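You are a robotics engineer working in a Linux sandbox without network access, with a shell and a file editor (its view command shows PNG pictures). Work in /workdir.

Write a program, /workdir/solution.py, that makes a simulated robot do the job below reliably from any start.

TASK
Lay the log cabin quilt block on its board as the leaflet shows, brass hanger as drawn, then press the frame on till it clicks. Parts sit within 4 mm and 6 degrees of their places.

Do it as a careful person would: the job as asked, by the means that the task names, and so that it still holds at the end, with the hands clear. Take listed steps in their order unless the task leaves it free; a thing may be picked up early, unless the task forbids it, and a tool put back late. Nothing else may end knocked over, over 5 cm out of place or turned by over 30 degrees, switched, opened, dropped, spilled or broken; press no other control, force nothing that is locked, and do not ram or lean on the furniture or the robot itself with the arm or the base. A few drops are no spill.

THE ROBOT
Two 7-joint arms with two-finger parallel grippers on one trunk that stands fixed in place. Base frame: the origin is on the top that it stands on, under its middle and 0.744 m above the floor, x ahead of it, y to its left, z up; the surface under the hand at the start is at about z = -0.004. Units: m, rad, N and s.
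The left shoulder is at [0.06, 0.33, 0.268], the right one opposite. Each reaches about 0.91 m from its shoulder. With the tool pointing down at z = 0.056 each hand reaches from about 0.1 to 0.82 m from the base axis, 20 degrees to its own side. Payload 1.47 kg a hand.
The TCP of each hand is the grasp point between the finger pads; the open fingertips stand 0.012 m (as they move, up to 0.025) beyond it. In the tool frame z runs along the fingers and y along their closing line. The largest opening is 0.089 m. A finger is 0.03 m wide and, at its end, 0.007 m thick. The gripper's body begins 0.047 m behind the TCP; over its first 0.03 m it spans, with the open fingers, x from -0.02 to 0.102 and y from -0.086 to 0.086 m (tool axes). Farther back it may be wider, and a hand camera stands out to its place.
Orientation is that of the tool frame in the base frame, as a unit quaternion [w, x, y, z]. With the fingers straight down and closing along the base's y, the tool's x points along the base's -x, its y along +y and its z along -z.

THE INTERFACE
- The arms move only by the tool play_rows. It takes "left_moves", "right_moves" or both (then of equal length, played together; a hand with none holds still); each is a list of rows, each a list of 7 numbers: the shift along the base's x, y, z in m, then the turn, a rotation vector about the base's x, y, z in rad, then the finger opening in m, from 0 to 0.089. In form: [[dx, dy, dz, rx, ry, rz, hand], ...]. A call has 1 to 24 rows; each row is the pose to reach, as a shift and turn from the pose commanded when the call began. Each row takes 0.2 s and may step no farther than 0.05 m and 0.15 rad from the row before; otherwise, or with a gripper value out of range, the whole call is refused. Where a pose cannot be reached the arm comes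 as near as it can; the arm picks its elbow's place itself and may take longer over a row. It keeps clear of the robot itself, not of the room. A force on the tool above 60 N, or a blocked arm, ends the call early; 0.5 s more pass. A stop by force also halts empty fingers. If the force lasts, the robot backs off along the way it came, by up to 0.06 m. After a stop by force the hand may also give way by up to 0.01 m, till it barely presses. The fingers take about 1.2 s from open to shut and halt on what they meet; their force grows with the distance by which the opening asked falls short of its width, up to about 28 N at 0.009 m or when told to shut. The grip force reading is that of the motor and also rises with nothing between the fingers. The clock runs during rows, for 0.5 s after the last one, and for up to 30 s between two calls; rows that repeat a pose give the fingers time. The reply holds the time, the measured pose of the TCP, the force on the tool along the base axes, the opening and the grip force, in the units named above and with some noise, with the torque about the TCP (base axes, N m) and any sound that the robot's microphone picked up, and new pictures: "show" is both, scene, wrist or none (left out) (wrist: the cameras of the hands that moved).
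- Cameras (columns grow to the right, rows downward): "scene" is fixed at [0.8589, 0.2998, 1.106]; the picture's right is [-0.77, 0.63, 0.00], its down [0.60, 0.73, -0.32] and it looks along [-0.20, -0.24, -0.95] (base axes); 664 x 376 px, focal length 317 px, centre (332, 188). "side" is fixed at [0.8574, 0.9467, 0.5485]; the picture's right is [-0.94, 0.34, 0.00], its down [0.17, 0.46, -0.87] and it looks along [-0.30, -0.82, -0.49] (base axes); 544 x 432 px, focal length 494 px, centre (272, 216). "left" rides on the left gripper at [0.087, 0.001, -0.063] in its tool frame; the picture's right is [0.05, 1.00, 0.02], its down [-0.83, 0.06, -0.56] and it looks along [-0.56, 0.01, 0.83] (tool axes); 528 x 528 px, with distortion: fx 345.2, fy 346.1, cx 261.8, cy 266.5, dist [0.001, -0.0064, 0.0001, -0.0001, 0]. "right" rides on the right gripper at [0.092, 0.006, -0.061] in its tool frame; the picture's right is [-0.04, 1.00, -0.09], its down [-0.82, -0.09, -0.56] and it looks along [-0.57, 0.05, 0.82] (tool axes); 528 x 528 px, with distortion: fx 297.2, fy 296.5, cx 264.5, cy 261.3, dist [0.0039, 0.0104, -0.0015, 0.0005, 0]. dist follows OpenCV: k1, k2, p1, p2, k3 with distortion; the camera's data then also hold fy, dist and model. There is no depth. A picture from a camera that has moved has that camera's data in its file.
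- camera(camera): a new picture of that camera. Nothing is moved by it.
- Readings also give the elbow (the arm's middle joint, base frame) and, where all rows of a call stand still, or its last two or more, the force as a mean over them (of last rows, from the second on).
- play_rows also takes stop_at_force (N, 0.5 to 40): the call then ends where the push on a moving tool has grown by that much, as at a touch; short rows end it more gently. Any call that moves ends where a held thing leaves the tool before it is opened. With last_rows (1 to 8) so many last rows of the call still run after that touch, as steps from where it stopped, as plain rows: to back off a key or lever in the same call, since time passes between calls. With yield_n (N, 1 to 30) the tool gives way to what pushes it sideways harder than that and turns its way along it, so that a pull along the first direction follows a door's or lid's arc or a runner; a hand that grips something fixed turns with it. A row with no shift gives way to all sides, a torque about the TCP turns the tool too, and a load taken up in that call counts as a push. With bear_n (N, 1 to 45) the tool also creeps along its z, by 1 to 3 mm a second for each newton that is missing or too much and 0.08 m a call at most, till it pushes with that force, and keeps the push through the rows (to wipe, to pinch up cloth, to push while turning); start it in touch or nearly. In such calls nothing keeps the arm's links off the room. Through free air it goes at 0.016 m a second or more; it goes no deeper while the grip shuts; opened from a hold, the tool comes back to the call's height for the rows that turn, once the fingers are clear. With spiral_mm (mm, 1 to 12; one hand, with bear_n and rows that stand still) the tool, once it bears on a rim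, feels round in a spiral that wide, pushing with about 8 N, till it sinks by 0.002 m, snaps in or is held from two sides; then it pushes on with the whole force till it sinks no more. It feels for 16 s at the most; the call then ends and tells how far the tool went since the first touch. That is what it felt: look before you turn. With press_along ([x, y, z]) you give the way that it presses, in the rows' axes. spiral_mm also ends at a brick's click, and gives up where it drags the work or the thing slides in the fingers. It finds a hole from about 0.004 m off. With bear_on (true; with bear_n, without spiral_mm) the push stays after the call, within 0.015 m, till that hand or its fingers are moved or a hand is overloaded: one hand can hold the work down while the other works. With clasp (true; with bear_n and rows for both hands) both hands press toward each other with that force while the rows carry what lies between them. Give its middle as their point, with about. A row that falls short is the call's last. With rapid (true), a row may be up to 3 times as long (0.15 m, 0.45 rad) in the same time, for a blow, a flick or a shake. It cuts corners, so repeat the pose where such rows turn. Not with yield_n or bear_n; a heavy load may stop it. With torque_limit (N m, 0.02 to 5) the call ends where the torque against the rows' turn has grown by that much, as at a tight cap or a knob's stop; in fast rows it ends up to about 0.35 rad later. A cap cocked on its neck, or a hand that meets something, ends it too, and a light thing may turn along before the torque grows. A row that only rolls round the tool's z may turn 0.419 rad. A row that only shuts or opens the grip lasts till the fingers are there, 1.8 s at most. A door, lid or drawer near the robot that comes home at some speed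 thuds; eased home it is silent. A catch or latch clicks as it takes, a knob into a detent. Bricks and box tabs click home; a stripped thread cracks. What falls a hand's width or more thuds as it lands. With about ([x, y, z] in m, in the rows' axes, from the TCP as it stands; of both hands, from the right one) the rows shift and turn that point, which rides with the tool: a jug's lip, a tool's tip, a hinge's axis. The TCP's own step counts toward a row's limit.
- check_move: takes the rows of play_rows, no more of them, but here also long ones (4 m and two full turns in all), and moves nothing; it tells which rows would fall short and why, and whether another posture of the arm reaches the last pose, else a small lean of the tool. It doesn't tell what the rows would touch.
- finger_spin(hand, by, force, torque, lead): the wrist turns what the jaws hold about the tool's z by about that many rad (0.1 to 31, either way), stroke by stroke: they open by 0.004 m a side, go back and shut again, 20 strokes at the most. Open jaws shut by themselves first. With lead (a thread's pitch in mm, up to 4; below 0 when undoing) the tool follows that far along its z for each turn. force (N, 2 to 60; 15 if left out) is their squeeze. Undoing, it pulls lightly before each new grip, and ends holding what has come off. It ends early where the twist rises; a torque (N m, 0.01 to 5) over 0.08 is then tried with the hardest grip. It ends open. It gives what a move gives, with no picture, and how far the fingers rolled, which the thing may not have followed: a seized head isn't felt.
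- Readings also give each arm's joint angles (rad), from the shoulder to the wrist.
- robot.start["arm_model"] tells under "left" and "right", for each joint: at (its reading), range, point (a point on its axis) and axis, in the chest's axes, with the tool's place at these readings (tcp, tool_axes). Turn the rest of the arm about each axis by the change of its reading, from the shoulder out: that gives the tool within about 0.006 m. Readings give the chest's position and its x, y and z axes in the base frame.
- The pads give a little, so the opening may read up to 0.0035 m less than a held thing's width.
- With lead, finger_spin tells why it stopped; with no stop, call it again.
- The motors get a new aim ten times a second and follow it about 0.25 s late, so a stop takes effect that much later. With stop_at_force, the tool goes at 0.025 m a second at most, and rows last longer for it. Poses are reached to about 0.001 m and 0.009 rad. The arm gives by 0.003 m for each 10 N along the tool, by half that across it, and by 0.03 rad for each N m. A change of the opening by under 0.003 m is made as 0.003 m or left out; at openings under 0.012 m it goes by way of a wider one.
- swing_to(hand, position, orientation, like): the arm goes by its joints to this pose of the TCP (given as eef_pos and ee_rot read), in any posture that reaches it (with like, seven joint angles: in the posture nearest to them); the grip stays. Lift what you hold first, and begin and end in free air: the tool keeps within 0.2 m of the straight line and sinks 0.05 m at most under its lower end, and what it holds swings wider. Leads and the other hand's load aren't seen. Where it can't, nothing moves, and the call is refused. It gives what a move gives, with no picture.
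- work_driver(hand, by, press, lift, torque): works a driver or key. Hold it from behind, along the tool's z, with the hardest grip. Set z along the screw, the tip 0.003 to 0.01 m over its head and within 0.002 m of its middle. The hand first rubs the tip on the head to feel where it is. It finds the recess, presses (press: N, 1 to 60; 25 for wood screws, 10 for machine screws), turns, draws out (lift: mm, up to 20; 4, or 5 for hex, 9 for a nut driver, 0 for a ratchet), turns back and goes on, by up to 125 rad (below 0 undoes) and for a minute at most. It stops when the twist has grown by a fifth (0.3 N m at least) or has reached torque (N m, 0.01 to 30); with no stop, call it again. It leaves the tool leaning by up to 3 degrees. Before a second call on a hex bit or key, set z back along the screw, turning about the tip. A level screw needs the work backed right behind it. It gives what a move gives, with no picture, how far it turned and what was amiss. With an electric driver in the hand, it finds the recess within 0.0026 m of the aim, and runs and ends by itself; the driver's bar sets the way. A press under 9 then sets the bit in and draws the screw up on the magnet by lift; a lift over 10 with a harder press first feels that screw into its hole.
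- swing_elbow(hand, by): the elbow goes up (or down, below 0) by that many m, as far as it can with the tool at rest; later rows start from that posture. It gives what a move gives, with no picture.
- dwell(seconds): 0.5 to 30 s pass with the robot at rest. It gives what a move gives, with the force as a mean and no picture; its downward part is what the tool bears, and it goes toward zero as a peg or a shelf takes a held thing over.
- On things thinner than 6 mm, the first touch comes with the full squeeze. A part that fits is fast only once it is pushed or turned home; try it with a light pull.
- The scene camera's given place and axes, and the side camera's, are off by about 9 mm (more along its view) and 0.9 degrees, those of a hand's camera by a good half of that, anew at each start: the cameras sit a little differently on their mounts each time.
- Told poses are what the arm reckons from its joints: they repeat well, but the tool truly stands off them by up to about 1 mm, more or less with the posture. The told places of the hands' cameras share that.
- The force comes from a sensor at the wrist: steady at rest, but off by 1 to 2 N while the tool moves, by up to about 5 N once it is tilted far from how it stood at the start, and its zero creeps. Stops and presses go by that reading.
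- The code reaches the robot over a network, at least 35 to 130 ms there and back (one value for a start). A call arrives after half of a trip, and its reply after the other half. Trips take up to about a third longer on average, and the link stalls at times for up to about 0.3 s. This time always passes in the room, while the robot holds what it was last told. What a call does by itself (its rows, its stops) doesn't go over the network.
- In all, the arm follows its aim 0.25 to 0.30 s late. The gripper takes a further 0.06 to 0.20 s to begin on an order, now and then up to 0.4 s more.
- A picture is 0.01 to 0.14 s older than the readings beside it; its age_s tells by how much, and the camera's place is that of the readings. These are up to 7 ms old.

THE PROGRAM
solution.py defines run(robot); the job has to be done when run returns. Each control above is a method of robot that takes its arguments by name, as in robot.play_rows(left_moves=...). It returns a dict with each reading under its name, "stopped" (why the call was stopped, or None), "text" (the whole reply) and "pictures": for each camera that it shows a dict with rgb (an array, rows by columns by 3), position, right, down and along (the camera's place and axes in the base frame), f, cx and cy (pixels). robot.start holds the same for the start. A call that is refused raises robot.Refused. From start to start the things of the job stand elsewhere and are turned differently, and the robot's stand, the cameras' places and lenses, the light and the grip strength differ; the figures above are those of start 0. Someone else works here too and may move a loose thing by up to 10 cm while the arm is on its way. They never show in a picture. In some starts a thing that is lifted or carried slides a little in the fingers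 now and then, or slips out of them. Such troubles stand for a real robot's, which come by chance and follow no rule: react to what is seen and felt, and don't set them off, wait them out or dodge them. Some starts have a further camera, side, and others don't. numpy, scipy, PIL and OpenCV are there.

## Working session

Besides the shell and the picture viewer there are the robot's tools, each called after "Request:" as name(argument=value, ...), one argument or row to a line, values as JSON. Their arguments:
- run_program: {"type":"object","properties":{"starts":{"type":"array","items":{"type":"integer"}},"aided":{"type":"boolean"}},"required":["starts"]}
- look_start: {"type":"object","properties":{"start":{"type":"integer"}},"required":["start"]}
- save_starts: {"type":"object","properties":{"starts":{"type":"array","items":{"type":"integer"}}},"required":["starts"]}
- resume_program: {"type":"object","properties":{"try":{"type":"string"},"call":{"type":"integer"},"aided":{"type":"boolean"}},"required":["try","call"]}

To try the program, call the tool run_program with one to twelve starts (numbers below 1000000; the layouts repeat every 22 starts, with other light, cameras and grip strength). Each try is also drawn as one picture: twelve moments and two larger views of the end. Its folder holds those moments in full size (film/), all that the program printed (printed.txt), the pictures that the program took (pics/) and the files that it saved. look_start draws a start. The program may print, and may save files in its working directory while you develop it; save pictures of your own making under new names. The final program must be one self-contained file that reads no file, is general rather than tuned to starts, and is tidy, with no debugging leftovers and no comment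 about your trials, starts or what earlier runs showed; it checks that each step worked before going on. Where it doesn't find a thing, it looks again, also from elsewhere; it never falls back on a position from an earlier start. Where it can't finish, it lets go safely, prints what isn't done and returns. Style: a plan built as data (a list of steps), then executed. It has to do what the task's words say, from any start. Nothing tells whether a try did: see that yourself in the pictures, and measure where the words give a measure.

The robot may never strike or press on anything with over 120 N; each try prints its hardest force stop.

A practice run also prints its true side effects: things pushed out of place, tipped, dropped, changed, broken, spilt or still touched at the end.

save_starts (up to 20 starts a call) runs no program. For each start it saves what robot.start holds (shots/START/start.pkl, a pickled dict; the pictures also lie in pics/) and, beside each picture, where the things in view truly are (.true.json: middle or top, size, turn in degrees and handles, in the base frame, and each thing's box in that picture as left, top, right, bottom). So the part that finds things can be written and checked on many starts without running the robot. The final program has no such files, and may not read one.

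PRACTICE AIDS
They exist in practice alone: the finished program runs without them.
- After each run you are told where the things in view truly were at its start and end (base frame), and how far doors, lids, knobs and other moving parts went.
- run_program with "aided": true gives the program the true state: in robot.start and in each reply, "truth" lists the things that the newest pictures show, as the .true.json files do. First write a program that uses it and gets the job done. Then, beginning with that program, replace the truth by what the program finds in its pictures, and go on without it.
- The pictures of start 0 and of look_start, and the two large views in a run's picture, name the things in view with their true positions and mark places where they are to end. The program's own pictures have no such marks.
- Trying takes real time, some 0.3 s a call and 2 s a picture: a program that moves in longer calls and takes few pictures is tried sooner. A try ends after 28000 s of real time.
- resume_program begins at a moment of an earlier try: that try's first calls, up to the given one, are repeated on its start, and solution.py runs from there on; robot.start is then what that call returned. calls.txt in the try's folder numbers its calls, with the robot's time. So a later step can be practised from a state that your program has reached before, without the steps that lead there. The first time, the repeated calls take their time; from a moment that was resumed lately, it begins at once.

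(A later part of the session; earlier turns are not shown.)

View /workdir/v/scene0.png

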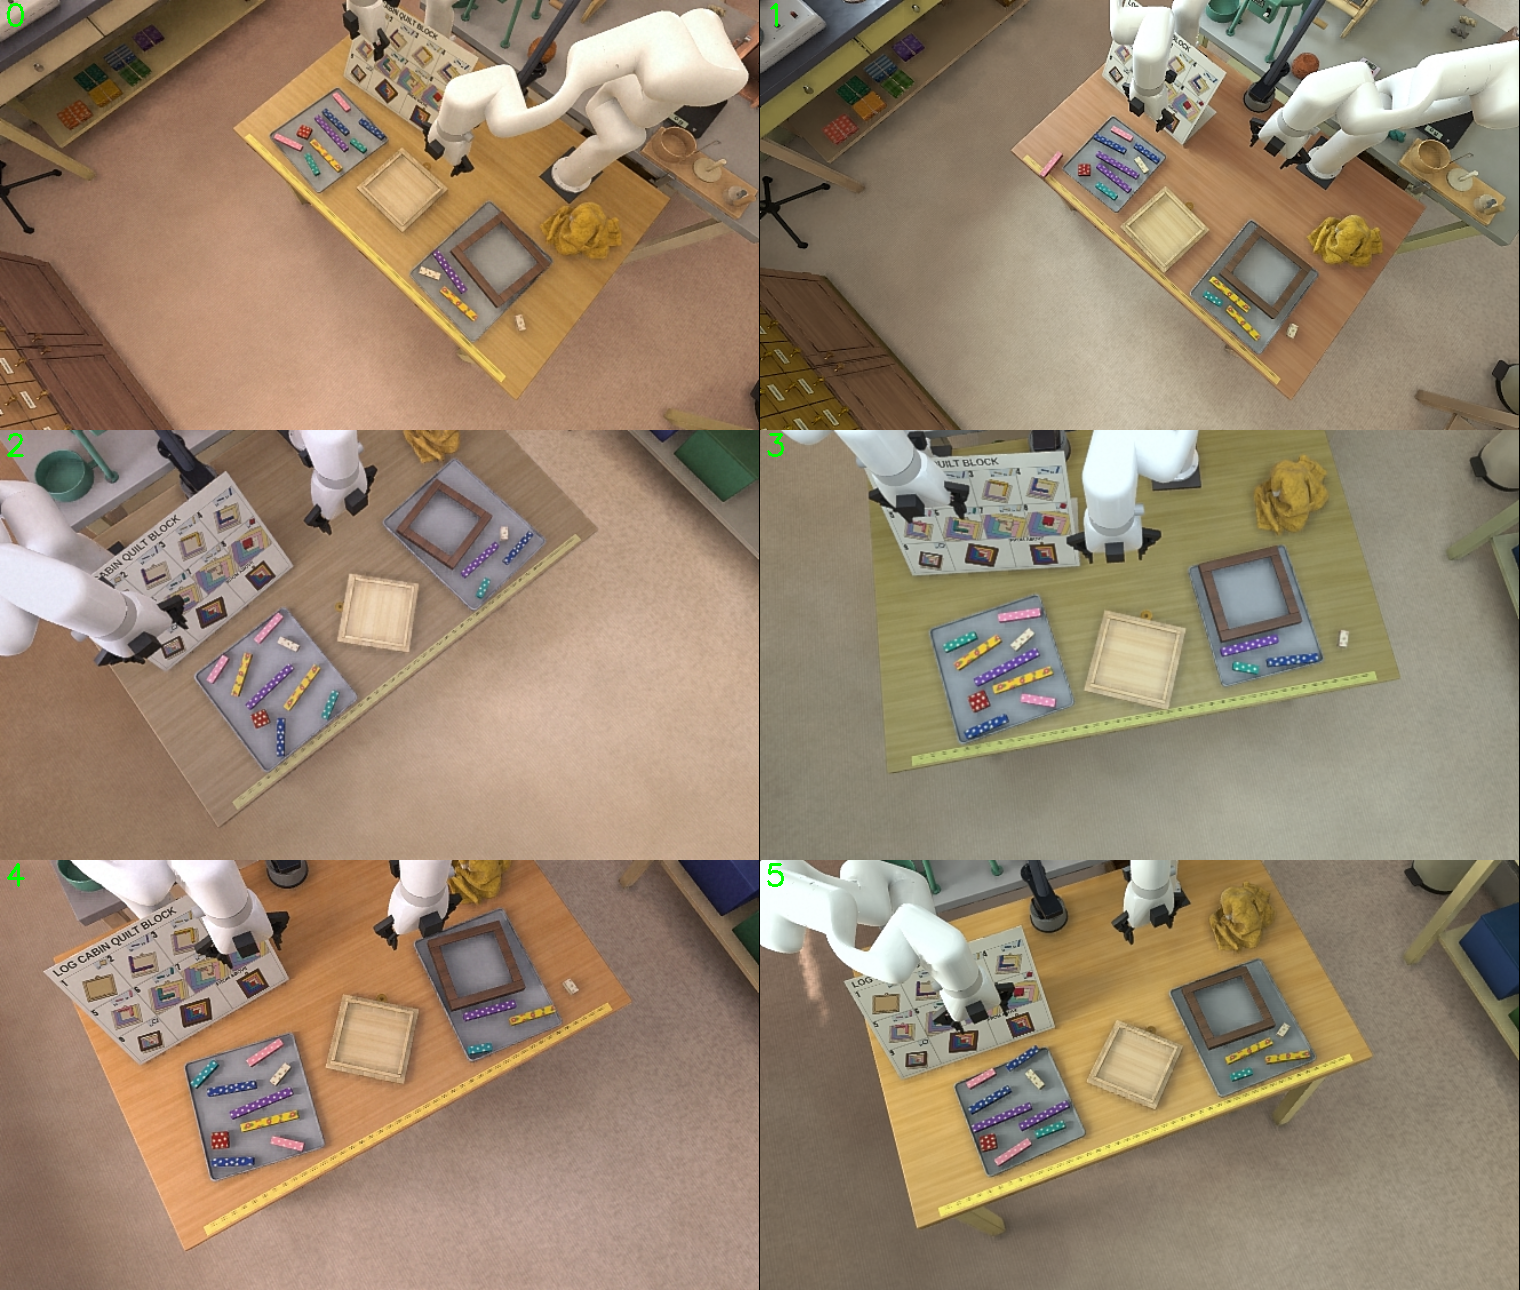

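View /workdir/v/scene1.png

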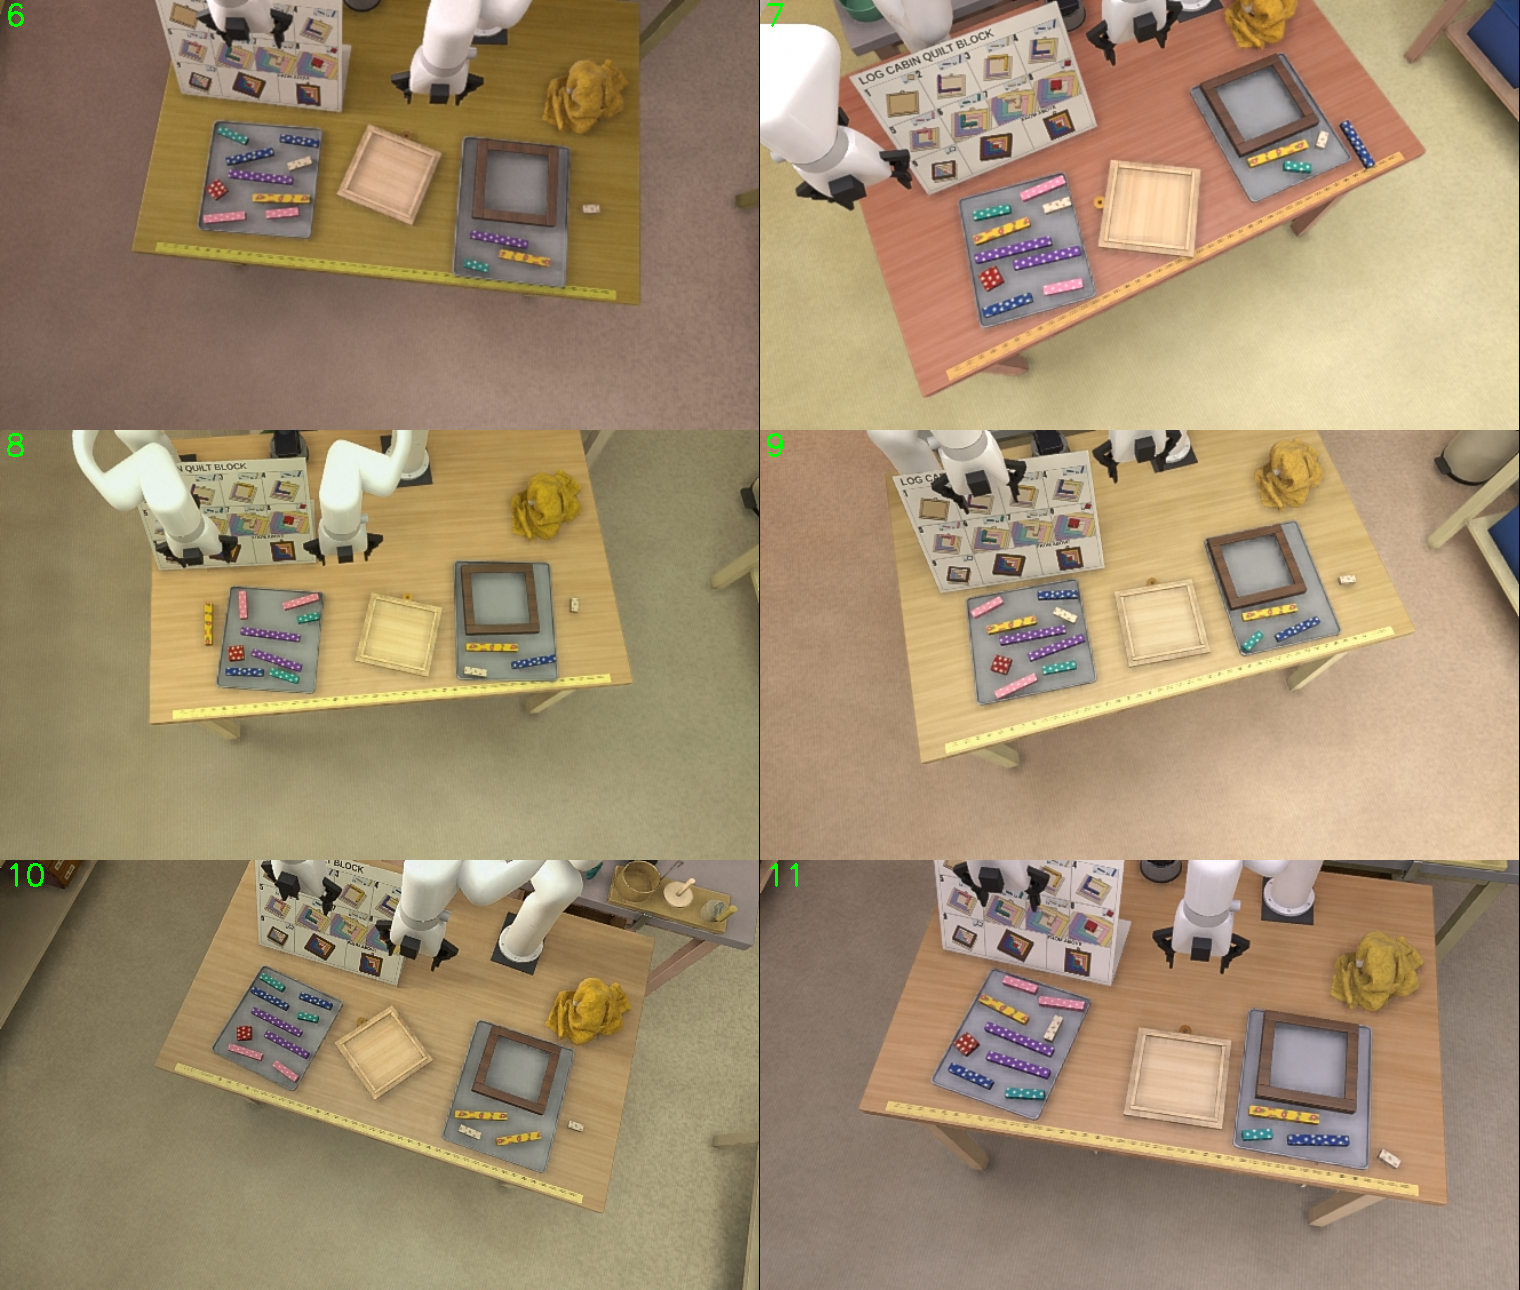

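View /workdir/v/scene2.png

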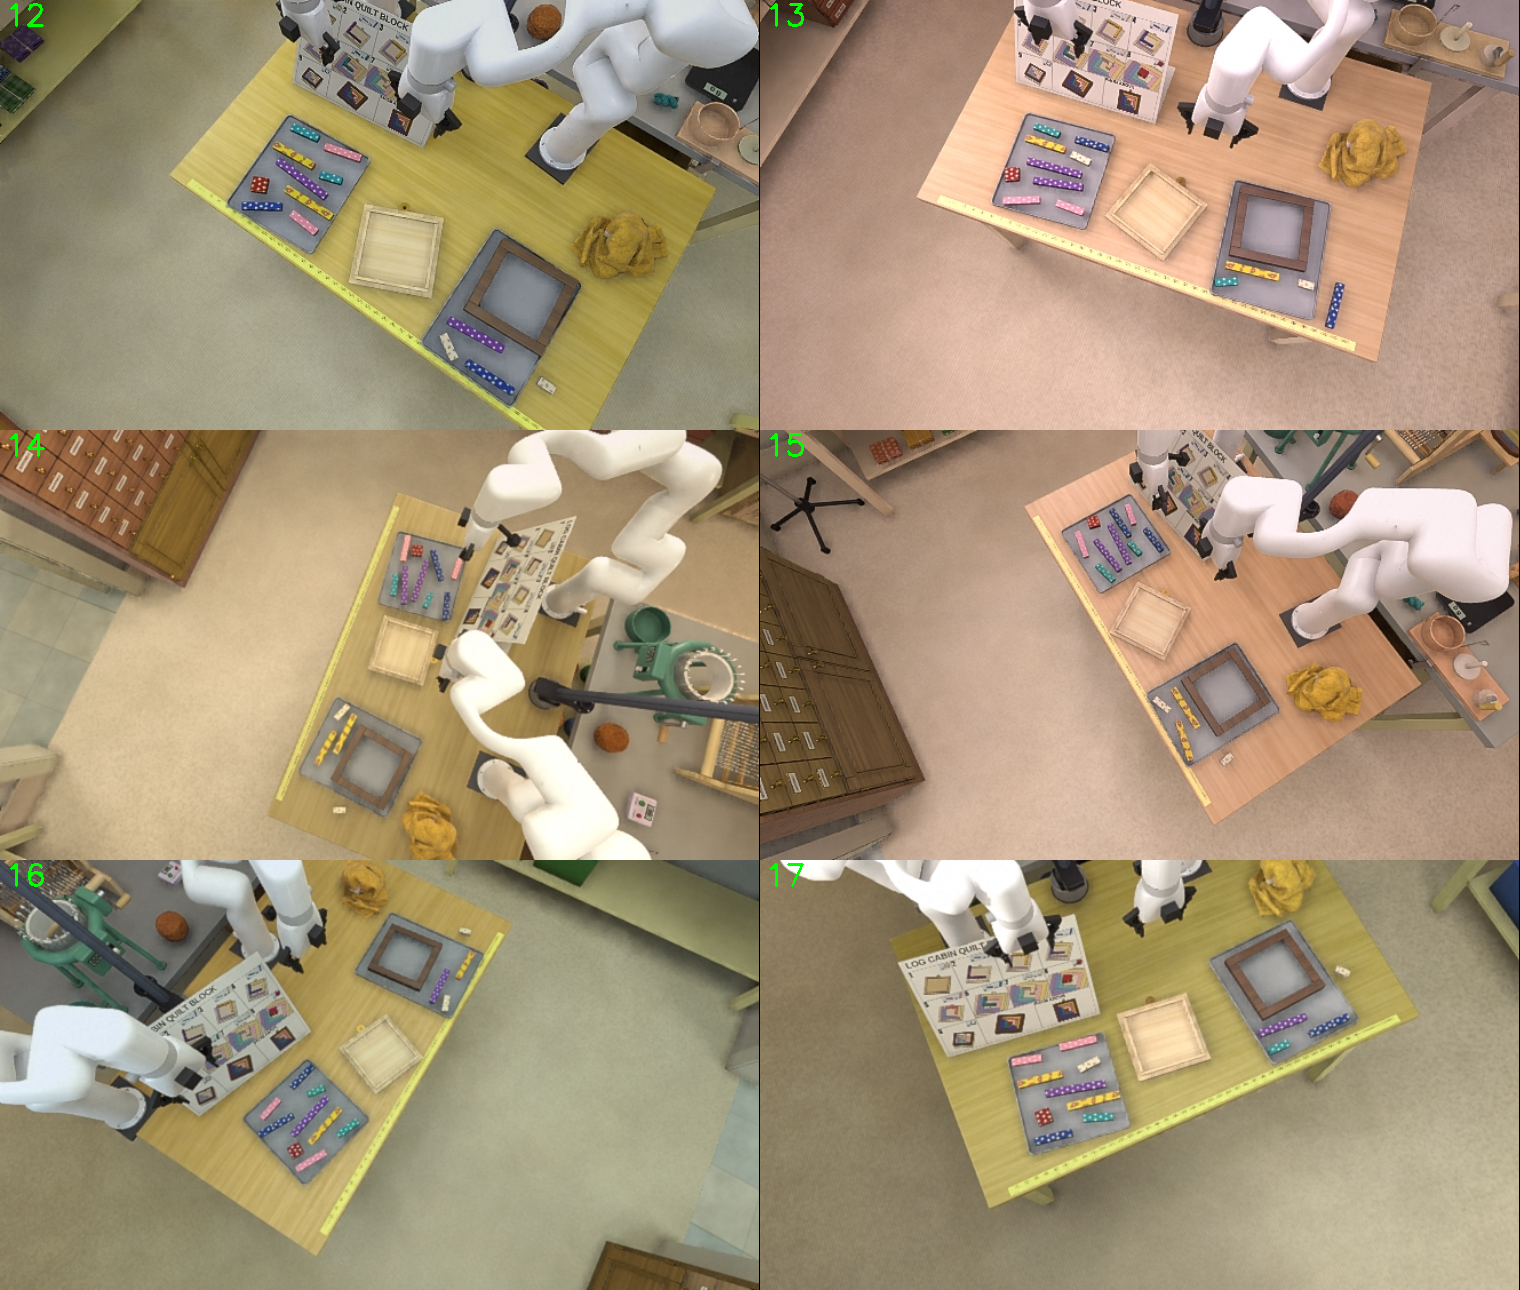

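View /workdir/v/scene3.png

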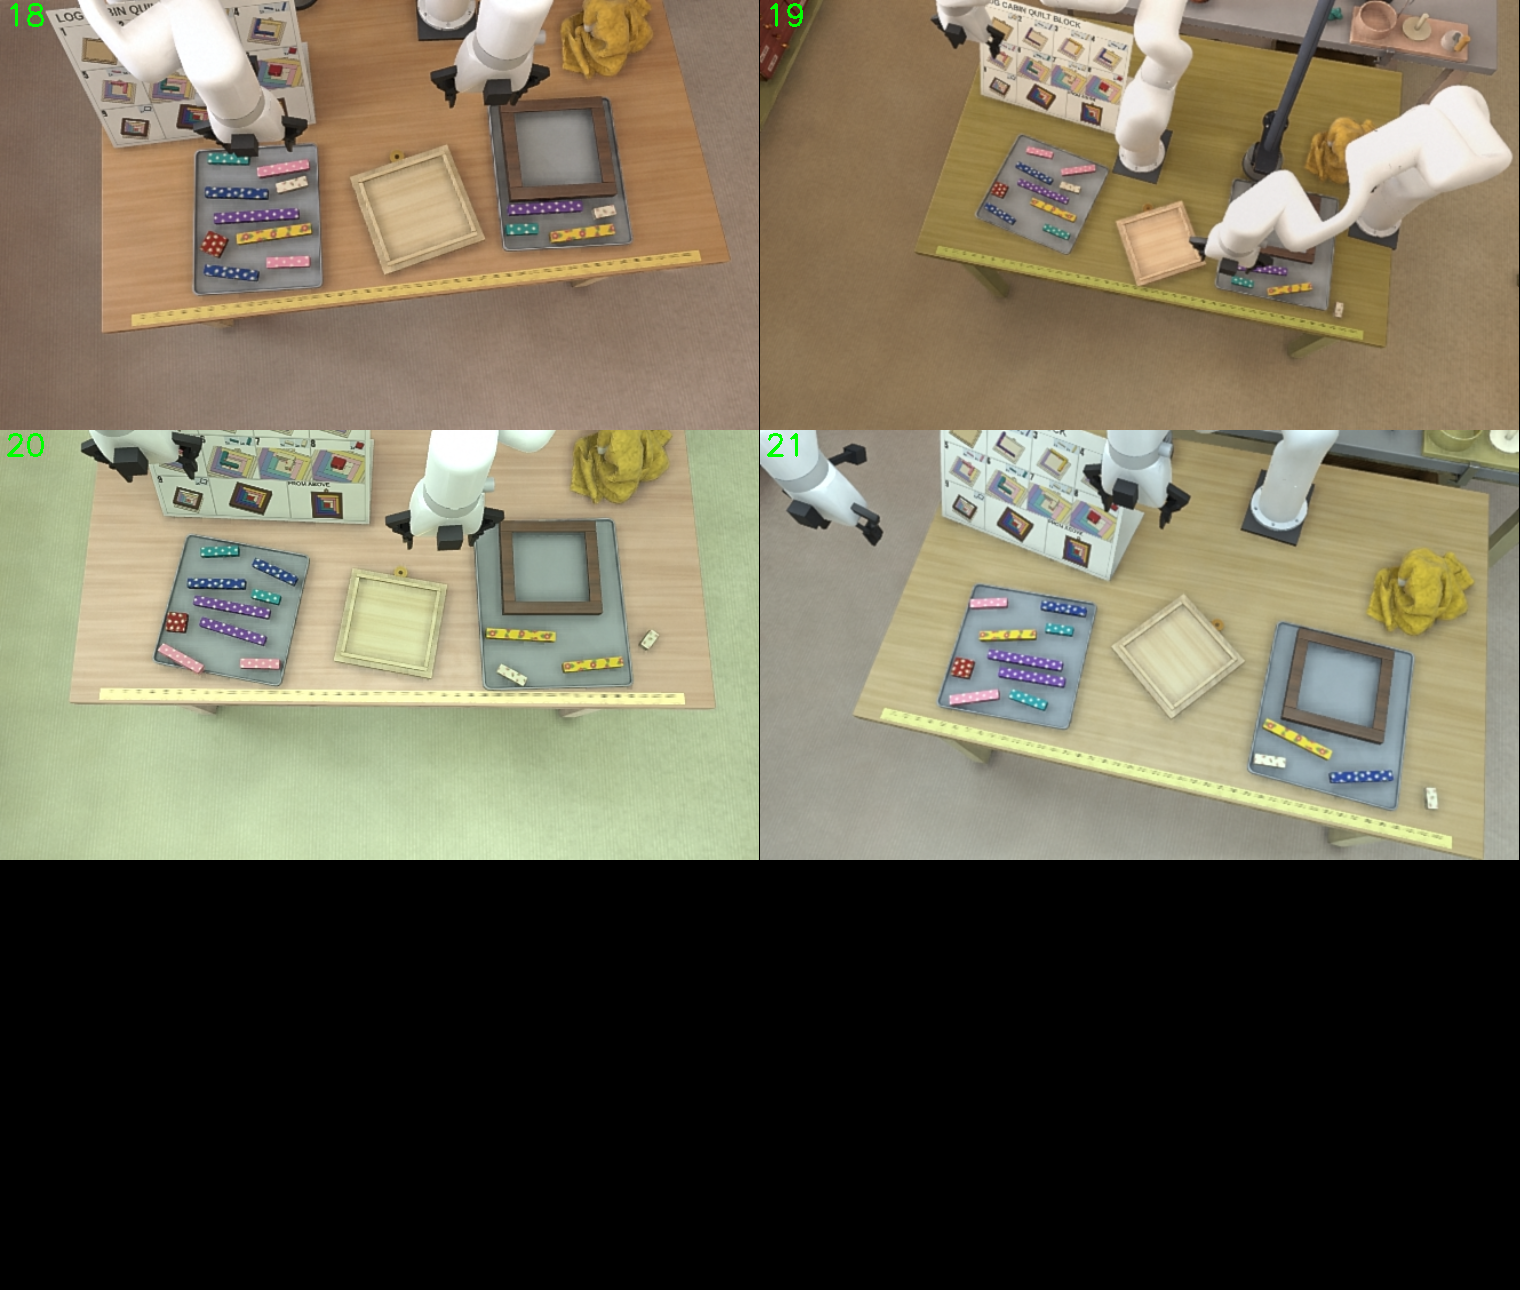

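```bash
cd /workdir; cat > tab.py <<'E'
import json,glob
for s in range(22):
    T={}
    for f in glob.glob(f'shots/{s}/pics/*.true.json'):
        for t in json.load(open(f))['things']:
            T[(t['name'],tuple(t['centre']))]=t
    L=list(T.values())
    o=f'{s}: '
    for t in L:
        if t['name'] not in('quilt strip',):
            o+=f"{t['name'][:9]} {t['centre']} {t['size']} {t['yaw']:.0f} {t['foot_top_z']}| "
    print(o)
    print('     ',' '.join(f"{t['size'][0]*1000:.0f}@({t['centre'][0]:.2f},{t['centre'][1]:.2f},{t['yaw']:.0f}{',T%d'%t['tilt'] if t['tilt'] else ''})" for t in sorted(L,key=lambda t:t['size'][0]) if t['name']=='quilt strip'))
E
python3 tab.py
```

```text
0: hearth sq [0.629, -0.373, 0.009] [0.042, 0.042, 0.017] 26 [0.0, 0.017]| block fra [0.444, 0.367, 0.012] [0.212, 0.212, 0.024] -94 [0.0, 0.024]| backing b [0.501, 0.002, 0.007] [0.212, 0.237, 0.021] 93 [-0.004, 0.017]| leaflet [0.25, -0.281, 0.129] [0.42, 0.193, 0.265] 99 [-0.004, 0.262]| 
      42@(0.54,0.54,-121) 63@(0.64,0.26,119) 63@(0.52,-0.21,-82) 84@(0.68,-0.26,-101) 84@(0.46,-0.38,87) 105@(0.69,-0.38,-68) 105@(0.45,-0.23,99) 127@(0.52,-0.33,-88) 127@(0.63,0.38,-83) 148@(0.63,-0.25,-88) 148@(0.59,0.30,-97) 169@(0.56,-0.31,-91)
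1: hearth sq [0.64, -0.298, 0.011] [0.043, 0.043, 0.017] 131 [0.002, 0.019]| block fra [0.517, 0.391, 0.014] [0.214, 0.214, 0.024] -91 [0.002, 0.026]| strip tra [0.548, -0.239, 0.004] [0.259, 0.279, 0.012] 91 [-0.002, 0.01]| leaflet [0.226, -0.301, 0.131] [0.42, 0.193, 0.265] 86 [-0.002, 0.263]| 
      43@(0.61,0.56,12) 64@(0.50,-0.16,75) 64@(0.70,0.32,98) 85@(0.65,-0.19,94) 85@(0.45,-0.29,-81) 107@(0.70,-0.40,-174) 107@(0.45,-0.17,-87) 128@(0.51,-0.30,-78) 128@(0.70,0.43,-95) 150@(0.65,0.35,-91) 150@(0.59,-0.20,90) 171@(0.55,-0.22,-81)
2: hearth sq [0.589, -0.273, 0.004] [0.037, 0.037, 0.015] -17 [-0.003, 0.012]| block fra [0.51, 0.418, 0.007] [0.185, 0.185, 0.021] -78 [-0.003, 0.018]| leaflet [0.24, -0.171, 0.126] [0.42, 0.193, 0.265] 91 [-0.007, 0.258]| backing b [0.569, 0.117, 0.002] [0.185, 0.207, 0.018] 130 [-0.007, 0.012]| 
      37@(0.64,0.52,137) 55@(0.49,-0.10,-157) 55@(0.71,0.37,-68) 74@(0.68,-0.12,116) 74@(0.42,-0.28,109) 92@(0.42,-0.12,-81) 92@(0.66,-0.26,-40) 111@(0.69,0.52,97) 111@(0.47,-0.24,124) 129@(0.60,-0.15,-76) 129@(0.65,0.42,-89) 148@(0.54,-0.21,-87)
3: hearth sq [0.665, -0.192, 0.005] [0.041, 0.041, 0.016] -160 [-0.003, 0.013]| block fra [0.448, 0.479, 0.008] [0.206, 0.206, 0.023] -80 [-0.004, 0.019]| leaflet [0.24, -0.147, 0.125] [0.42, 0.193, 0.265] 89 [-0.008, 0.258]| backing b [0.58, 0.188, 0.003] [0.206, 0.23, 0.021] 72 [-0.008, 0.013]| 
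      41@(0.58,0.69,164) 61@(0.52,-0.09,131) 61@(0.64,0.45,75) 82@(0.52,-0.24,-69) 82@(0.67,-0.05,77) 103@(0.46,-0.09,-86) 103@(0.72,-0.17,-71) 123@(0.62,0.56,-88) 123@(0.55,-0.19,-58) 144@(0.62,-0.09,-75) 144@(0.58,0.46,-80) 164@(0.59,-0.12,-67)
4: hearth sq [0.614, -0.399, 0.008] [0.039, 0.039, 0.016] 162 [0.0, 0.016]| block fra [0.449, 0.341, 0.011] [0.194, 0.194, 0.022] -96 [0.0, 0.022]| leaflet [0.235, -0.33, 0.129] [0.42, 0.193, 0.265] 99 [-0.004, 0.262]| backing b [0.514, 0.033, 0.006] [0.194, 0.217, 0.019] 55 [-0.004, 0.016]| 
      39@(0.59,0.54,-170) 58@(0.52,-0.21,119) 58@(0.65,0.26,77) 77@(0.45,-0.38,-63) 77@(0.68,-0.26,-126) 97@(0.46,-0.23,103) 97@(0.67,-0.39,-111) 116@(0.51,-0.33,77) 116@(0.62,0.41,-96) 136@(0.62,-0.28,-99) 136@(0.57,0.32,-97) 155@(0.57,-0.28,-90)
5: hearth sq [0.56, -0.402, 0.009] [0.038, 0.038, 0.015] -102 [0.001, 0.017]| block fra [0.493, 0.318, 0.013] [0.194, 0.194, 0.022] -96 [0.002, 0.023]| leaflet [0.223, -0.327, 0.13] [0.42, 0.193, 0.265] 85 [-0.002, 0.263]| strip tra [0.51, -0.301, 0.003] [0.262, 0.268, 0.011] 89 [-0.002, 0.009]| 
      38@(0.62,0.42,-62) 58@(0.46,-0.23,16) 58@(0.68,0.25,83) 77@(0.60,-0.25,86) 77@(0.39,-0.36,96) 96@(0.61,-0.35,-81) 96@(0.39,-0.24,100,T19) 116@(0.46,-0.36,96) 116@(0.69,0.39,73) 135@(0.63,0.30,-91) 135@(0.56,-0.25,92) 155@(0.51,-0.35,88)
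6: hearth sq [0.566, -0.338, 0.007] [0.04, 0.04, 0.016] -48 [-0.001, 0.015]| block fra [0.527, 0.402, 0.011] [0.201, 0.201, 0.023] 175 [0.0, 0.022]| leaflet [0.233, -0.241, 0.128] [0.42, 0.193, 0.265] 85 [-0.004, 0.261]| backing b [0.5, 0.093, 0.006] [0.201, 0.225, 0.02] 69 [-0.004, 0.016]| 
      40@(0.59,0.59,-87) 60@(0.49,-0.14,110) 60@(0.74,0.30,-102) 80@(0.42,-0.31,68) 80@(0.62,-0.17,-82) 100@(0.64,-0.31,-83) 100@(0.43,-0.14,-97) 120@(0.48,-0.26,-75) 120@(0.71,0.42,81) 141@(0.58,-0.18,-90) 141@(0.67,0.36,-99) 161@(0.53,-0.23,85)
7: hearth sq [0.603, -0.382, 0.012] [0.042, 0.042, 0.017] 99 [0.003, 0.02]| block fra [0.443, 0.337, 0.015] [0.21, 0.21, 0.024] -88 [0.004, 0.027]| strip tra [0.561, -0.293, 0.005] [0.251, 0.302, 0.011] 84 [0.0, 0.011]| backing b [0.578, -0.014, 0.01] [0.21, 0.235, 0.021] 151 [0.0, 0.021]| 
      42@(0.59,0.43,136) 63@(0.50,-0.20,-93) 63@(0.62,0.34,61) 84@(0.46,-0.34,-99) 84@(0.68,-0.25,-101) 105@(0.45,-0.21,-88) 105@(0.67,-0.37,87) 126@(0.63,0.50,180) 126@(0.51,-0.33,-92) 147@(0.58,0.32,87) 147@(0.61,-0.26,-99) 168@(0.56,-0.32,-98)
8: hearth sq [0.575, -0.185, 0.008] [0.038, 0.038, 0.015] 1 [0.001, 0.016]| block fra [0.51, 0.515, 0.011] [0.192, 0.192, 0.022] -95 [0.0, 0.022]| leaflet [0.235, -0.161, 0.129] [0.42, 0.193, 0.265] 86 [-0.004, 0.262]| backing b [0.562, 0.242, 0.006] [0.192, 0.215, 0.019] 70 [-0.004, 0.016]| 
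      38@(0.55,0.71,-13) 57@(0.70,0.42,74) 57@(0.50,0.01,-85) 77@(0.65,-0.07,-115) 77@(0.45,-0.16,-1) 96@(0.46,-0.01,101) 96@(0.63,-0.17,82) 115@(0.69,0.57,-87) 115@(0.49,-0.25,-3) 134@(0.64,0.47,-98) 134@(0.61,-0.08,-116) 154@(0.54,-0.10,-104)
9: hearth sq [0.576, -0.261, 0.009] [0.04, 0.04, 0.016] -32 [0.001, 0.017]| block fra [0.504, 0.423, 0.012] [0.202, 0.202, 0.023] 87 [0.001, 0.024]| leaflet [0.271, -0.15, 0.13] [0.42, 0.193, 0.265] 83 [-0.003, 0.263]| strip tra [0.529, -0.182, 0.003] [0.286, 0.281, 0.011] 85 [-0.003, 0.009]| 
      40@(0.61,0.64,-102) 60@(0.50,-0.08,48) 60@(0.69,0.34,116) 81@(0.62,-0.13,-96) 81@(0.42,-0.26,105) 101@(0.64,-0.24,-80) 101@(0.44,-0.09,76) 121@(0.70,0.46,97) 121@(0.48,-0.22,-93) 141@(0.64,0.41,-96) 141@(0.57,-0.12,-85) 161@(0.52,-0.17,-95)
10: hearth sq [0.609, -0.294, 0.008] [0.038, 0.038, 0.015] 117 [0.0, 0.015]| block fra [0.432, 0.43, 0.011] [0.193, 0.193, 0.022] -88 [0.0, 0.022]| leaflet [0.236, -0.174, 0.129] [0.42, 0.193, 0.265] 94 [-0.004, 0.261]| backing b [0.509, 0.069, 0.006] [0.193, 0.217, 0.019] 146 [-0.004, 0.015]| 
      38@(0.52,0.62,92) 58@(0.64,0.37,89) 58@(0.50,-0.15,-81) 77@(0.44,-0.29,-101) 77@(0.67,-0.14,-104) 96@(0.66,-0.27,-87) 96@(0.45,-0.15,-90) 116@(0.49,-0.27,83) 116@(0.61,0.49,-59) 135@(0.59,0.38,-71) 135@(0.60,-0.17,-97) 154@(0.55,-0.23,-95)
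11: hearth sq [0.568, -0.374, 0.01] [0.042, 0.042, 0.017] 145 [0.001, 0.018]| block fra [0.518, 0.378, 0.013] [0.209, 0.209, 0.024] -93 [0.001, 0.025]| leaflet [0.254, -0.274, 0.13] [0.42, 0.193, 0.265] 83 [-0.003, 0.263]| backing b [0.575, 0.101, 0.008] [0.209, 0.234, 0.021] 88 [-0.003, 0.018]| 
      42@(0.72,0.55,61) 62@(0.51,-0.19,165) 62@(0.70,0.28,-80) 83@(0.67,-0.22,-87) 83@(0.41,-0.29,-103) 104@(0.44,-0.18,-92) 104@(0.64,-0.35,73) 125@(0.70,0.40,96) 125@(0.47,-0.31,-112) 146@(0.65,0.33,-91) 146@(0.60,-0.25,-101) 167@(0.54,-0.26,-107)
12: hearth sq [0.678, -0.218, 0.005] [0.042, 0.042, 0.017] -57 [-0.004, 0.013]| block fra [0.458, 0.48, 0.009] [0.212, 0.212, 0.024] -81 [-0.003, 0.02]| leaflet [0.257, -0.185, 0.125] [0.42, 0.193, 0.265] 102 [-0.008, 0.258]| strip tra [0.6, -0.148, -0.002] [0.271, 0.309, 0.011] 101 [-0.008, 0.004]| 
      42@(0.59,0.65,97) 63@(0.67,0.42,-115) 63@(0.54,-0.09,114) 84@(0.49,-0.23,-74) 84@(0.68,-0.06,93) 106@(0.46,-0.11,-69) 106@(0.72,-0.17,-50) 127@(0.66,0.54,-81) 127@(0.56,-0.21,-79) 148@(0.63,-0.09,98) 148@(0.61,0.45,-78) 169@(0.59,-0.15,-87)
13: hearth sq [0.624, -0.341, 0.011] [0.038, 0.038, 0.015] 114 [0.004, 0.019]| block fra [0.526, 0.348, 0.014] [0.192, 0.192, 0.022] -82 [0.004, 0.025]| leaflet [0.254, -0.249, 0.132] [0.42, 0.193, 0.265] 92 [0.0, 0.265]| backing b [0.573, 0.057, 0.009] [0.192, 0.215, 0.019] 72 [0.0, 0.019]| 
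      38@(0.64,0.47,94) 57@(0.52,-0.19,84) 57@(0.70,0.28,-67) 77@(0.47,-0.31,-92) 77@(0.66,-0.16,-90) 96@(0.68,-0.29,-67) 96@(0.47,-0.18,-88) 115@(0.66,0.55,179) 115@(0.51,-0.29,-89) 134@(0.65,0.33,96) 134@(0.61,-0.22,102) 154@(0.57,-0.24,-85)
14: hearth sq [0.599, -0.31, 0.011] [0.04, 0.04, 0.016] -74 [0.003, 0.019]| block fra [0.458, 0.451, 0.014] [0.201, 0.201, 0.023] -97 [0.003, 0.025]| leaflet [0.253, -0.27, 0.131] [0.42, 0.193, 0.265] 88 [-0.001, 0.264]| backing b [0.495, 0.048, 0.009] [0.201, 0.225, 0.02] 96 [-0.001, 0.019]| 
      40@(0.50,0.62,-155) 60@(0.62,0.33,70) 60@(0.49,-0.15,90) 80@(0.63,-0.16,106) 80@(0.44,-0.30,93) 100@(0.64,-0.30,-79) 100@(0.42,-0.16,107) 120@(0.51,-0.29,126) 120@(0.62,0.46,85) 141@(0.58,0.39,86) 141@(0.59,-0.17,110) 161@(0.55,-0.21,-86)
15: hearth sq [0.574, -0.306, 0.009] [0.041, 0.041, 0.016] 173 [0.0, 0.017]| block fra [0.432, 0.416, 0.012] [0.204, 0.204, 0.023] -83 [0.0, 0.023]| leaflet [0.244, -0.238, 0.129] [0.42, 0.193, 0.265] 104 [-0.004, 0.261]| strip tra [0.533, -0.206, 0.003] [0.276, 0.293, 0.013] 97 [-0.004, 0.009]| 
      41@(0.52,0.60,-165) 61@(0.63,0.37,-64) 61@(0.48,-0.15,105) 81@(0.61,-0.11,110) 81@(0.44,-0.28,83) 102@(0.65,-0.24,-95) 102@(0.41,-0.16,-80) 122@(0.49,-0.26,-83) 122@(0.62,0.49,-98) 143@(0.57,0.41,97) 143@(0.58,-0.17,103) 163@(0.53,-0.19,-89)
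16: hearth sq [0.566, -0.149, 0.012] [0.038, 0.038, 0.015] -114 [0.004, 0.019]| block fra [0.495, 0.562, 0.015] [0.189, 0.189, 0.021] 7 [0.004, 0.025]| leaflet [0.232, 0.002, 0.133] [0.42, 0.193, 0.265] 73 [0.0, 0.265]| strip tra [0.537, -0.059, 0.006] [0.268, 0.277, 0.013] 79 [0.0, 0.013]| 
      38@(0.61,0.76,18) 57@(0.69,0.49,112) 57@(0.51,0.03,-124) 75@(0.66,-0.01,70) 75@(0.43,-0.09,85) 94@(0.62,-0.15,-115) 94@(0.45,0.04,-98) 113@(0.47,-0.12,65) 113@(0.68,0.65,93) 132@(0.60,-0.04,-97) 132@(0.65,0.53,-83) 151@(0.54,-0.05,-98)
17: hearth sq [0.593, -0.341, 0.011] [0.039, 0.039, 0.016] -94 [0.003, 0.019]| block fra [0.51, 0.383, 0.015] [0.198, 0.198, 0.022] -87 [0.003, 0.026]| leaflet [0.269, -0.282, 0.132] [0.42, 0.193, 0.265] 81 [-0.001, 0.265]| backing b [0.522, 0.033, 0.009] [0.198, 0.222, 0.02] 82 [-0.001, 0.019]| 
      39@(0.59,0.56,38) 59@(0.52,-0.18,93) 59@(0.70,0.29,-92) 79@(0.66,-0.22,-113) 79@(0.43,-0.32,-107) 99@(0.45,-0.18,78) 99@(0.65,-0.34,-102) 119@(0.70,0.44,-91) 119@(0.50,-0.31,-101) 138@(0.61,-0.21,-102) 138@(0.65,0.33,-95) 158@(0.56,-0.24,-106)
18: hearth sq [0.577, -0.162, 0.005] [0.042, 0.042, 0.017] -116 [-0.004, 0.013]| block fra [0.405, 0.532, 0.008] [0.212, 0.212, 0.024] -89 [-0.004, 0.02]| strip tra [0.524, -0.079, -0.002] [0.252, 0.3, 0.013] 91 [-0.008, 0.005]| leaflet [0.249, -0.178, 0.124] [0.42, 0.193, 0.265] 95 [-0.008, 0.257]| 
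      42@(0.54,0.61,99) 63@(0.46,-0.01,-76) 63@(0.57,0.45,90) 84@(0.40,-0.14,-93) 84@(0.62,-0.02,90) 106@(0.43,-0.03,98) 106@(0.64,-0.13,81) 127@(0.47,-0.12,-94) 127@(0.58,0.56,-84) 148@(0.56,-0.04,-84) 148@(0.53,0.50,-89) 169@(0.52,-0.08,-89)
19: hearth sq [0.281, -0.669, 0.008] [0.037, 0.037, 0.015] -96 [0.001, 0.016]| block fra [0.16, 0.086, 0.012] [0.188, 0.188, 0.021] -86 [0.001, 0.022]| leaflet [-0.077, -0.618, 0.13] [0.42, 0.193, 0.265] 88 [-0.003, 0.262]| backing b [0.291, -0.215, 0.007] [0.188, 0.21, 0.019] 125 [-0.003, 0.016]| 
      37@(0.35,0.27,-179) 56@(0.22,-0.49,-91) 56@(0.34,0.02,-88) 75@(0.35,-0.48,83) 75@(0.14,-0.60,93) 94@(0.17,-0.48,-66) 94@(0.34,-0.64,75) 112@(0.21,-0.59,78) 112@(0.33,0.14,-66) 131@(0.29,-0.51,83) 131@(0.30,0.06,-81) 150@(0.25,-0.55,-97)
20: hearth sq [0.563, -0.401, 0.011] [0.038, 0.038, 0.015] 172 [0.003, 0.019]| block fra [0.489, 0.335, 0.014] [0.191, 0.191, 0.021] -93 [0.003, 0.025]| leaflet [0.258, -0.217, 0.132] [0.42, 0.193, 0.265] 85 [-0.001, 0.265]| backing b [0.572, 0.019, 0.009] [0.191, 0.214, 0.019] 77 [-0.001, 0.019]| 
      38@(0.64,0.51,-42) 57@(0.70,0.24,-122) 57@(0.52,-0.23,73) 76@(0.42,-0.32,-91) 76@(0.65,-0.24,-94) 95@(0.64,-0.39,58,T14) 95@(0.47,-0.21,-118) 114@(0.49,-0.32,-94) 114@(0.69,0.40,-87) 133@(0.62,0.26,84) 133@(0.59,-0.29,70) 152@(0.54,-0.29,-104)
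21: hearth sq [0.653, -0.177, 0.003] [0.039, 0.039, 0.016] -82 [-0.005, 0.011]| block fra [0.432, 0.551, 0.006] [0.196, 0.196, 0.022] -86 [-0.005, 0.017]| backing b [0.465, 0.233, 0.001] [0.196, 0.22, 0.02] 58 [-0.009, 0.011]| leaflet [0.253, -0.171, 0.124] [0.42, 0.193, 0.265] 86 [-0.009, 0.256]| 
      39@(0.59,0.77,16) 59@(0.63,0.46,-79) 59@(0.51,-0.02,101) 78@(0.67,-0.02,-90) 78@(0.50,-0.19,-68) 98@(0.70,-0.13,117) 98@(0.46,-0.03,-80) 118@(0.60,0.63,112) 118@(0.56,-0.12,-68) 137@(0.57,0.50,82) 137@(0.62,-0.04,100) 157@(0.59,-0.06,-81)
```

Request:
look_start(
  start=7,
)

```text
time: 0.0
left_eef_pos: [0.3892, 0.045, 0.3105]
left_ee_rot: [0.0, 0.0, 1.0, 0.0]
left_ft_force: [0.2, 0.0, -0.1]
left_torque: [0.0, 0.02, 0.0]
left_finger_gap: 0.0888
left_finger_force: 0.1
left_joint angles: [0.637, -0.15, 0.07, 1.965, 0.01, 1.325, -2.436]
left_elbow: [0.0639, 0.3219, 0.5659]
right_eef_pos: [0.4779, -0.4546, 0.303]
right_ee_rot: [0.0, 0.0, 1.0, 0.0]
right_ft_force: [0.0, 0.1, -0.1]
right_torque: [-0.01, -0.01, 0.0]
right_finger_gap: 0.0888
right_finger_force: 0.0
right_joint angles: [-1.114, -0.204, 0.75, 1.981, 0.143, 1.314, 2.731]
right_elbow: [0.082, -0.2951, 0.5629]
chest position: [0.0001, -0.0, 0.2679]
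chest axes: [[1.0, -0.0004, 0.0], [0.0004, 1.0, 0.0], [0.0, 0.0, 1.0]]
pictures: runs/003_start7/pics/000_scene.png, runs/003_start7/pics/000_right.png, runs/003_start7/pics/000_left.png, runs/003_start7/pics/000_side.png
```

```bash
cd /workdir; python3 -c "
import cv2
a=cv2.imread('shots/7/pics/000_scene.png')[0:180,70:310]
cv2.imwrite('v/a.png',cv2.resize(a,None,fx=5,fy=5,interpolation=cv2.INTER_CUBIC))
"
```

```text
(no output)
```

View /workdir/v/a.png

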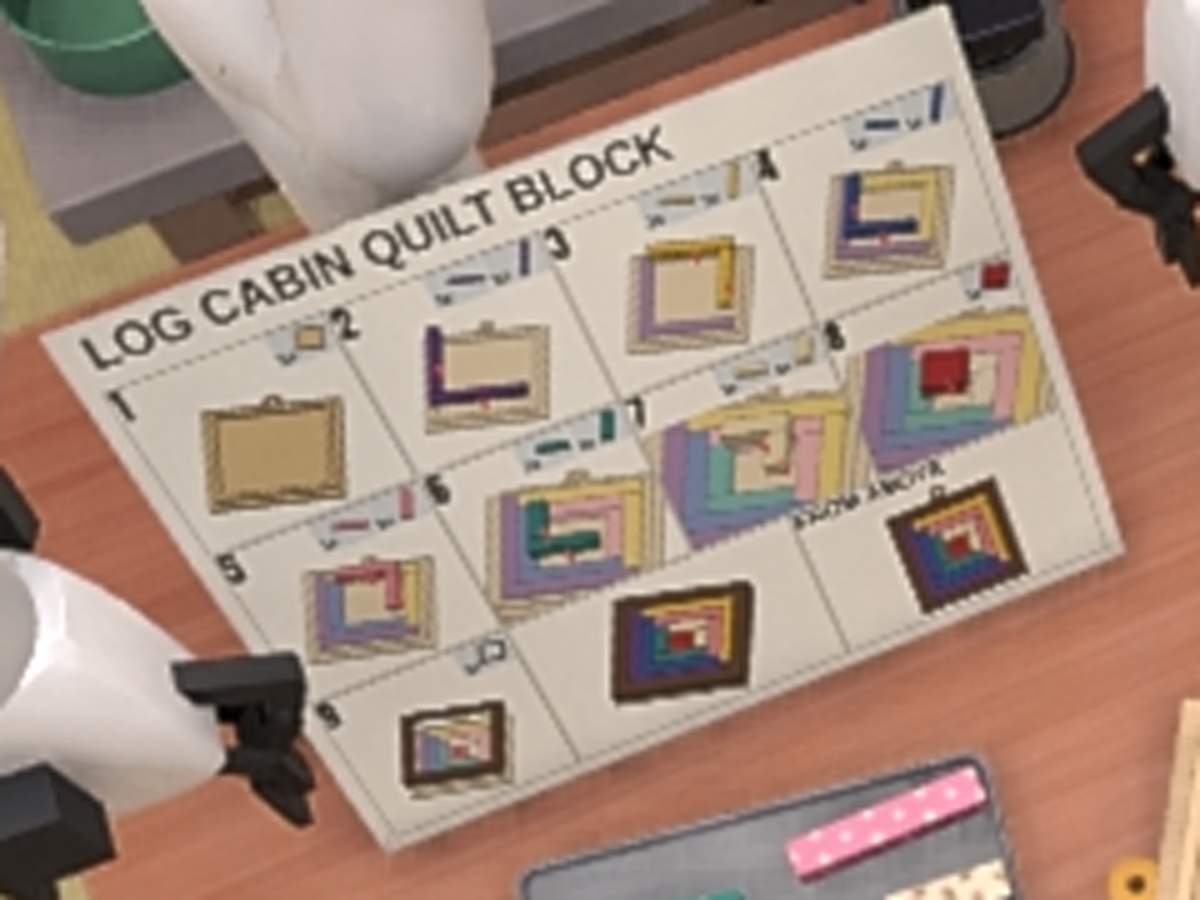

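View /workdir/runs/003_start7/pics/000_side.png

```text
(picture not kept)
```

```bash
cd /workdir; cat > util.py <<'E'
import pickle,json,glob,cv2,numpy as np
def load(s):
    d=pickle.load(open(f'/workdir/shots/{s}/start.pkl','rb'))
    T={}
    for f in glob.glob(f'/workdir/shots/{s}/pics/*.true.json'):
        for t in json.load(open(f))['things']:
            T[(t['name'],tuple(t['centre']))]=t
    return d,list(T.values())
def proj(p,X):
    X=np.asarray(X,float); R=np.array([p['right'],p['down'],p['along']])
    c=(X-p['position'])@R.T
    z=np.maximum(c[...,2],1e-3)
    x=c[...,0]/z;y=c[...,1]/z
    if 'dist' in p:
        k1,k2,p1,p2,k3=p['dist']; r=x*x+y*y; g=1+k1*r+k2*r*r+k3*r**3
        x,y=x*g+2*p1*x*y+p2*(r+2*x*x),y*g+p1*(r+2*y*y)+2*p2*x*y
    return np.stack([p['f']*x+p['cx'],p.get('fy',p['f'])*y+p['cy']],-1)
def rect(p,o,a,b,w,h,interp=cv2.INTER_CUBIC):
    j,i=np.meshgrid(np.arange(w),np.arange(h))
    X=np.asarray(o)+j[...,None]*np.asarray(a)+i[...,None]*np.asarray(b)
    uv=proj(p,X).astype(np.float32)
    return cv2.remap(p['rgb'],uv[...,0],uv[...,1],interp)
def grid(ims,n):
    ims=list(ims)
    while len(ims)%n: ims.append(np.zeros_like(ims[0]))
    return np.vstack([np.hstack(ims[i:i+n]) for i in range(0,len(ims),n)])
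def save(name,im): cv2.imwrite('/workdir/v/'+name,np.ascontiguousarray(im[:,:,::-1]) if im.ndim==3 else im)
E
cat > lf.py <<'E'
from util import *
ims=[]
for s in range(22):
    d,T=load(s)
    L=[t for t in T if t['name']=='leaflet']
    if not L: continue
    L=L[0]; y=np.radians(L['yaw']); a=np.array([np.cos(y),np.sin(y),0]); n=np.array([np.sin(y),-np.cos(y),0])
    foot=np.array([*L['centre'][:2],L['foot_top_z'][0]])+n*0.0965
    up=-n*np.cos(np.radians(62))+np.array([0,0,np.sin(np.radians(62))])
    r=0.0008
    row=[]
    for c in ('scene','right'):
        row.append(rect(d['pictures'][c],foot+a*0.06+up*0.125,a*r,-up*r,190,160))
    im=np.hstack(row); cv2.putText(im,str(s),(2,15),0,0.5,(0,255,0),2); ims.append(im)
save('a.png',grid(ims,4))
E
python3 lf.py
```

```text
(no output)
```

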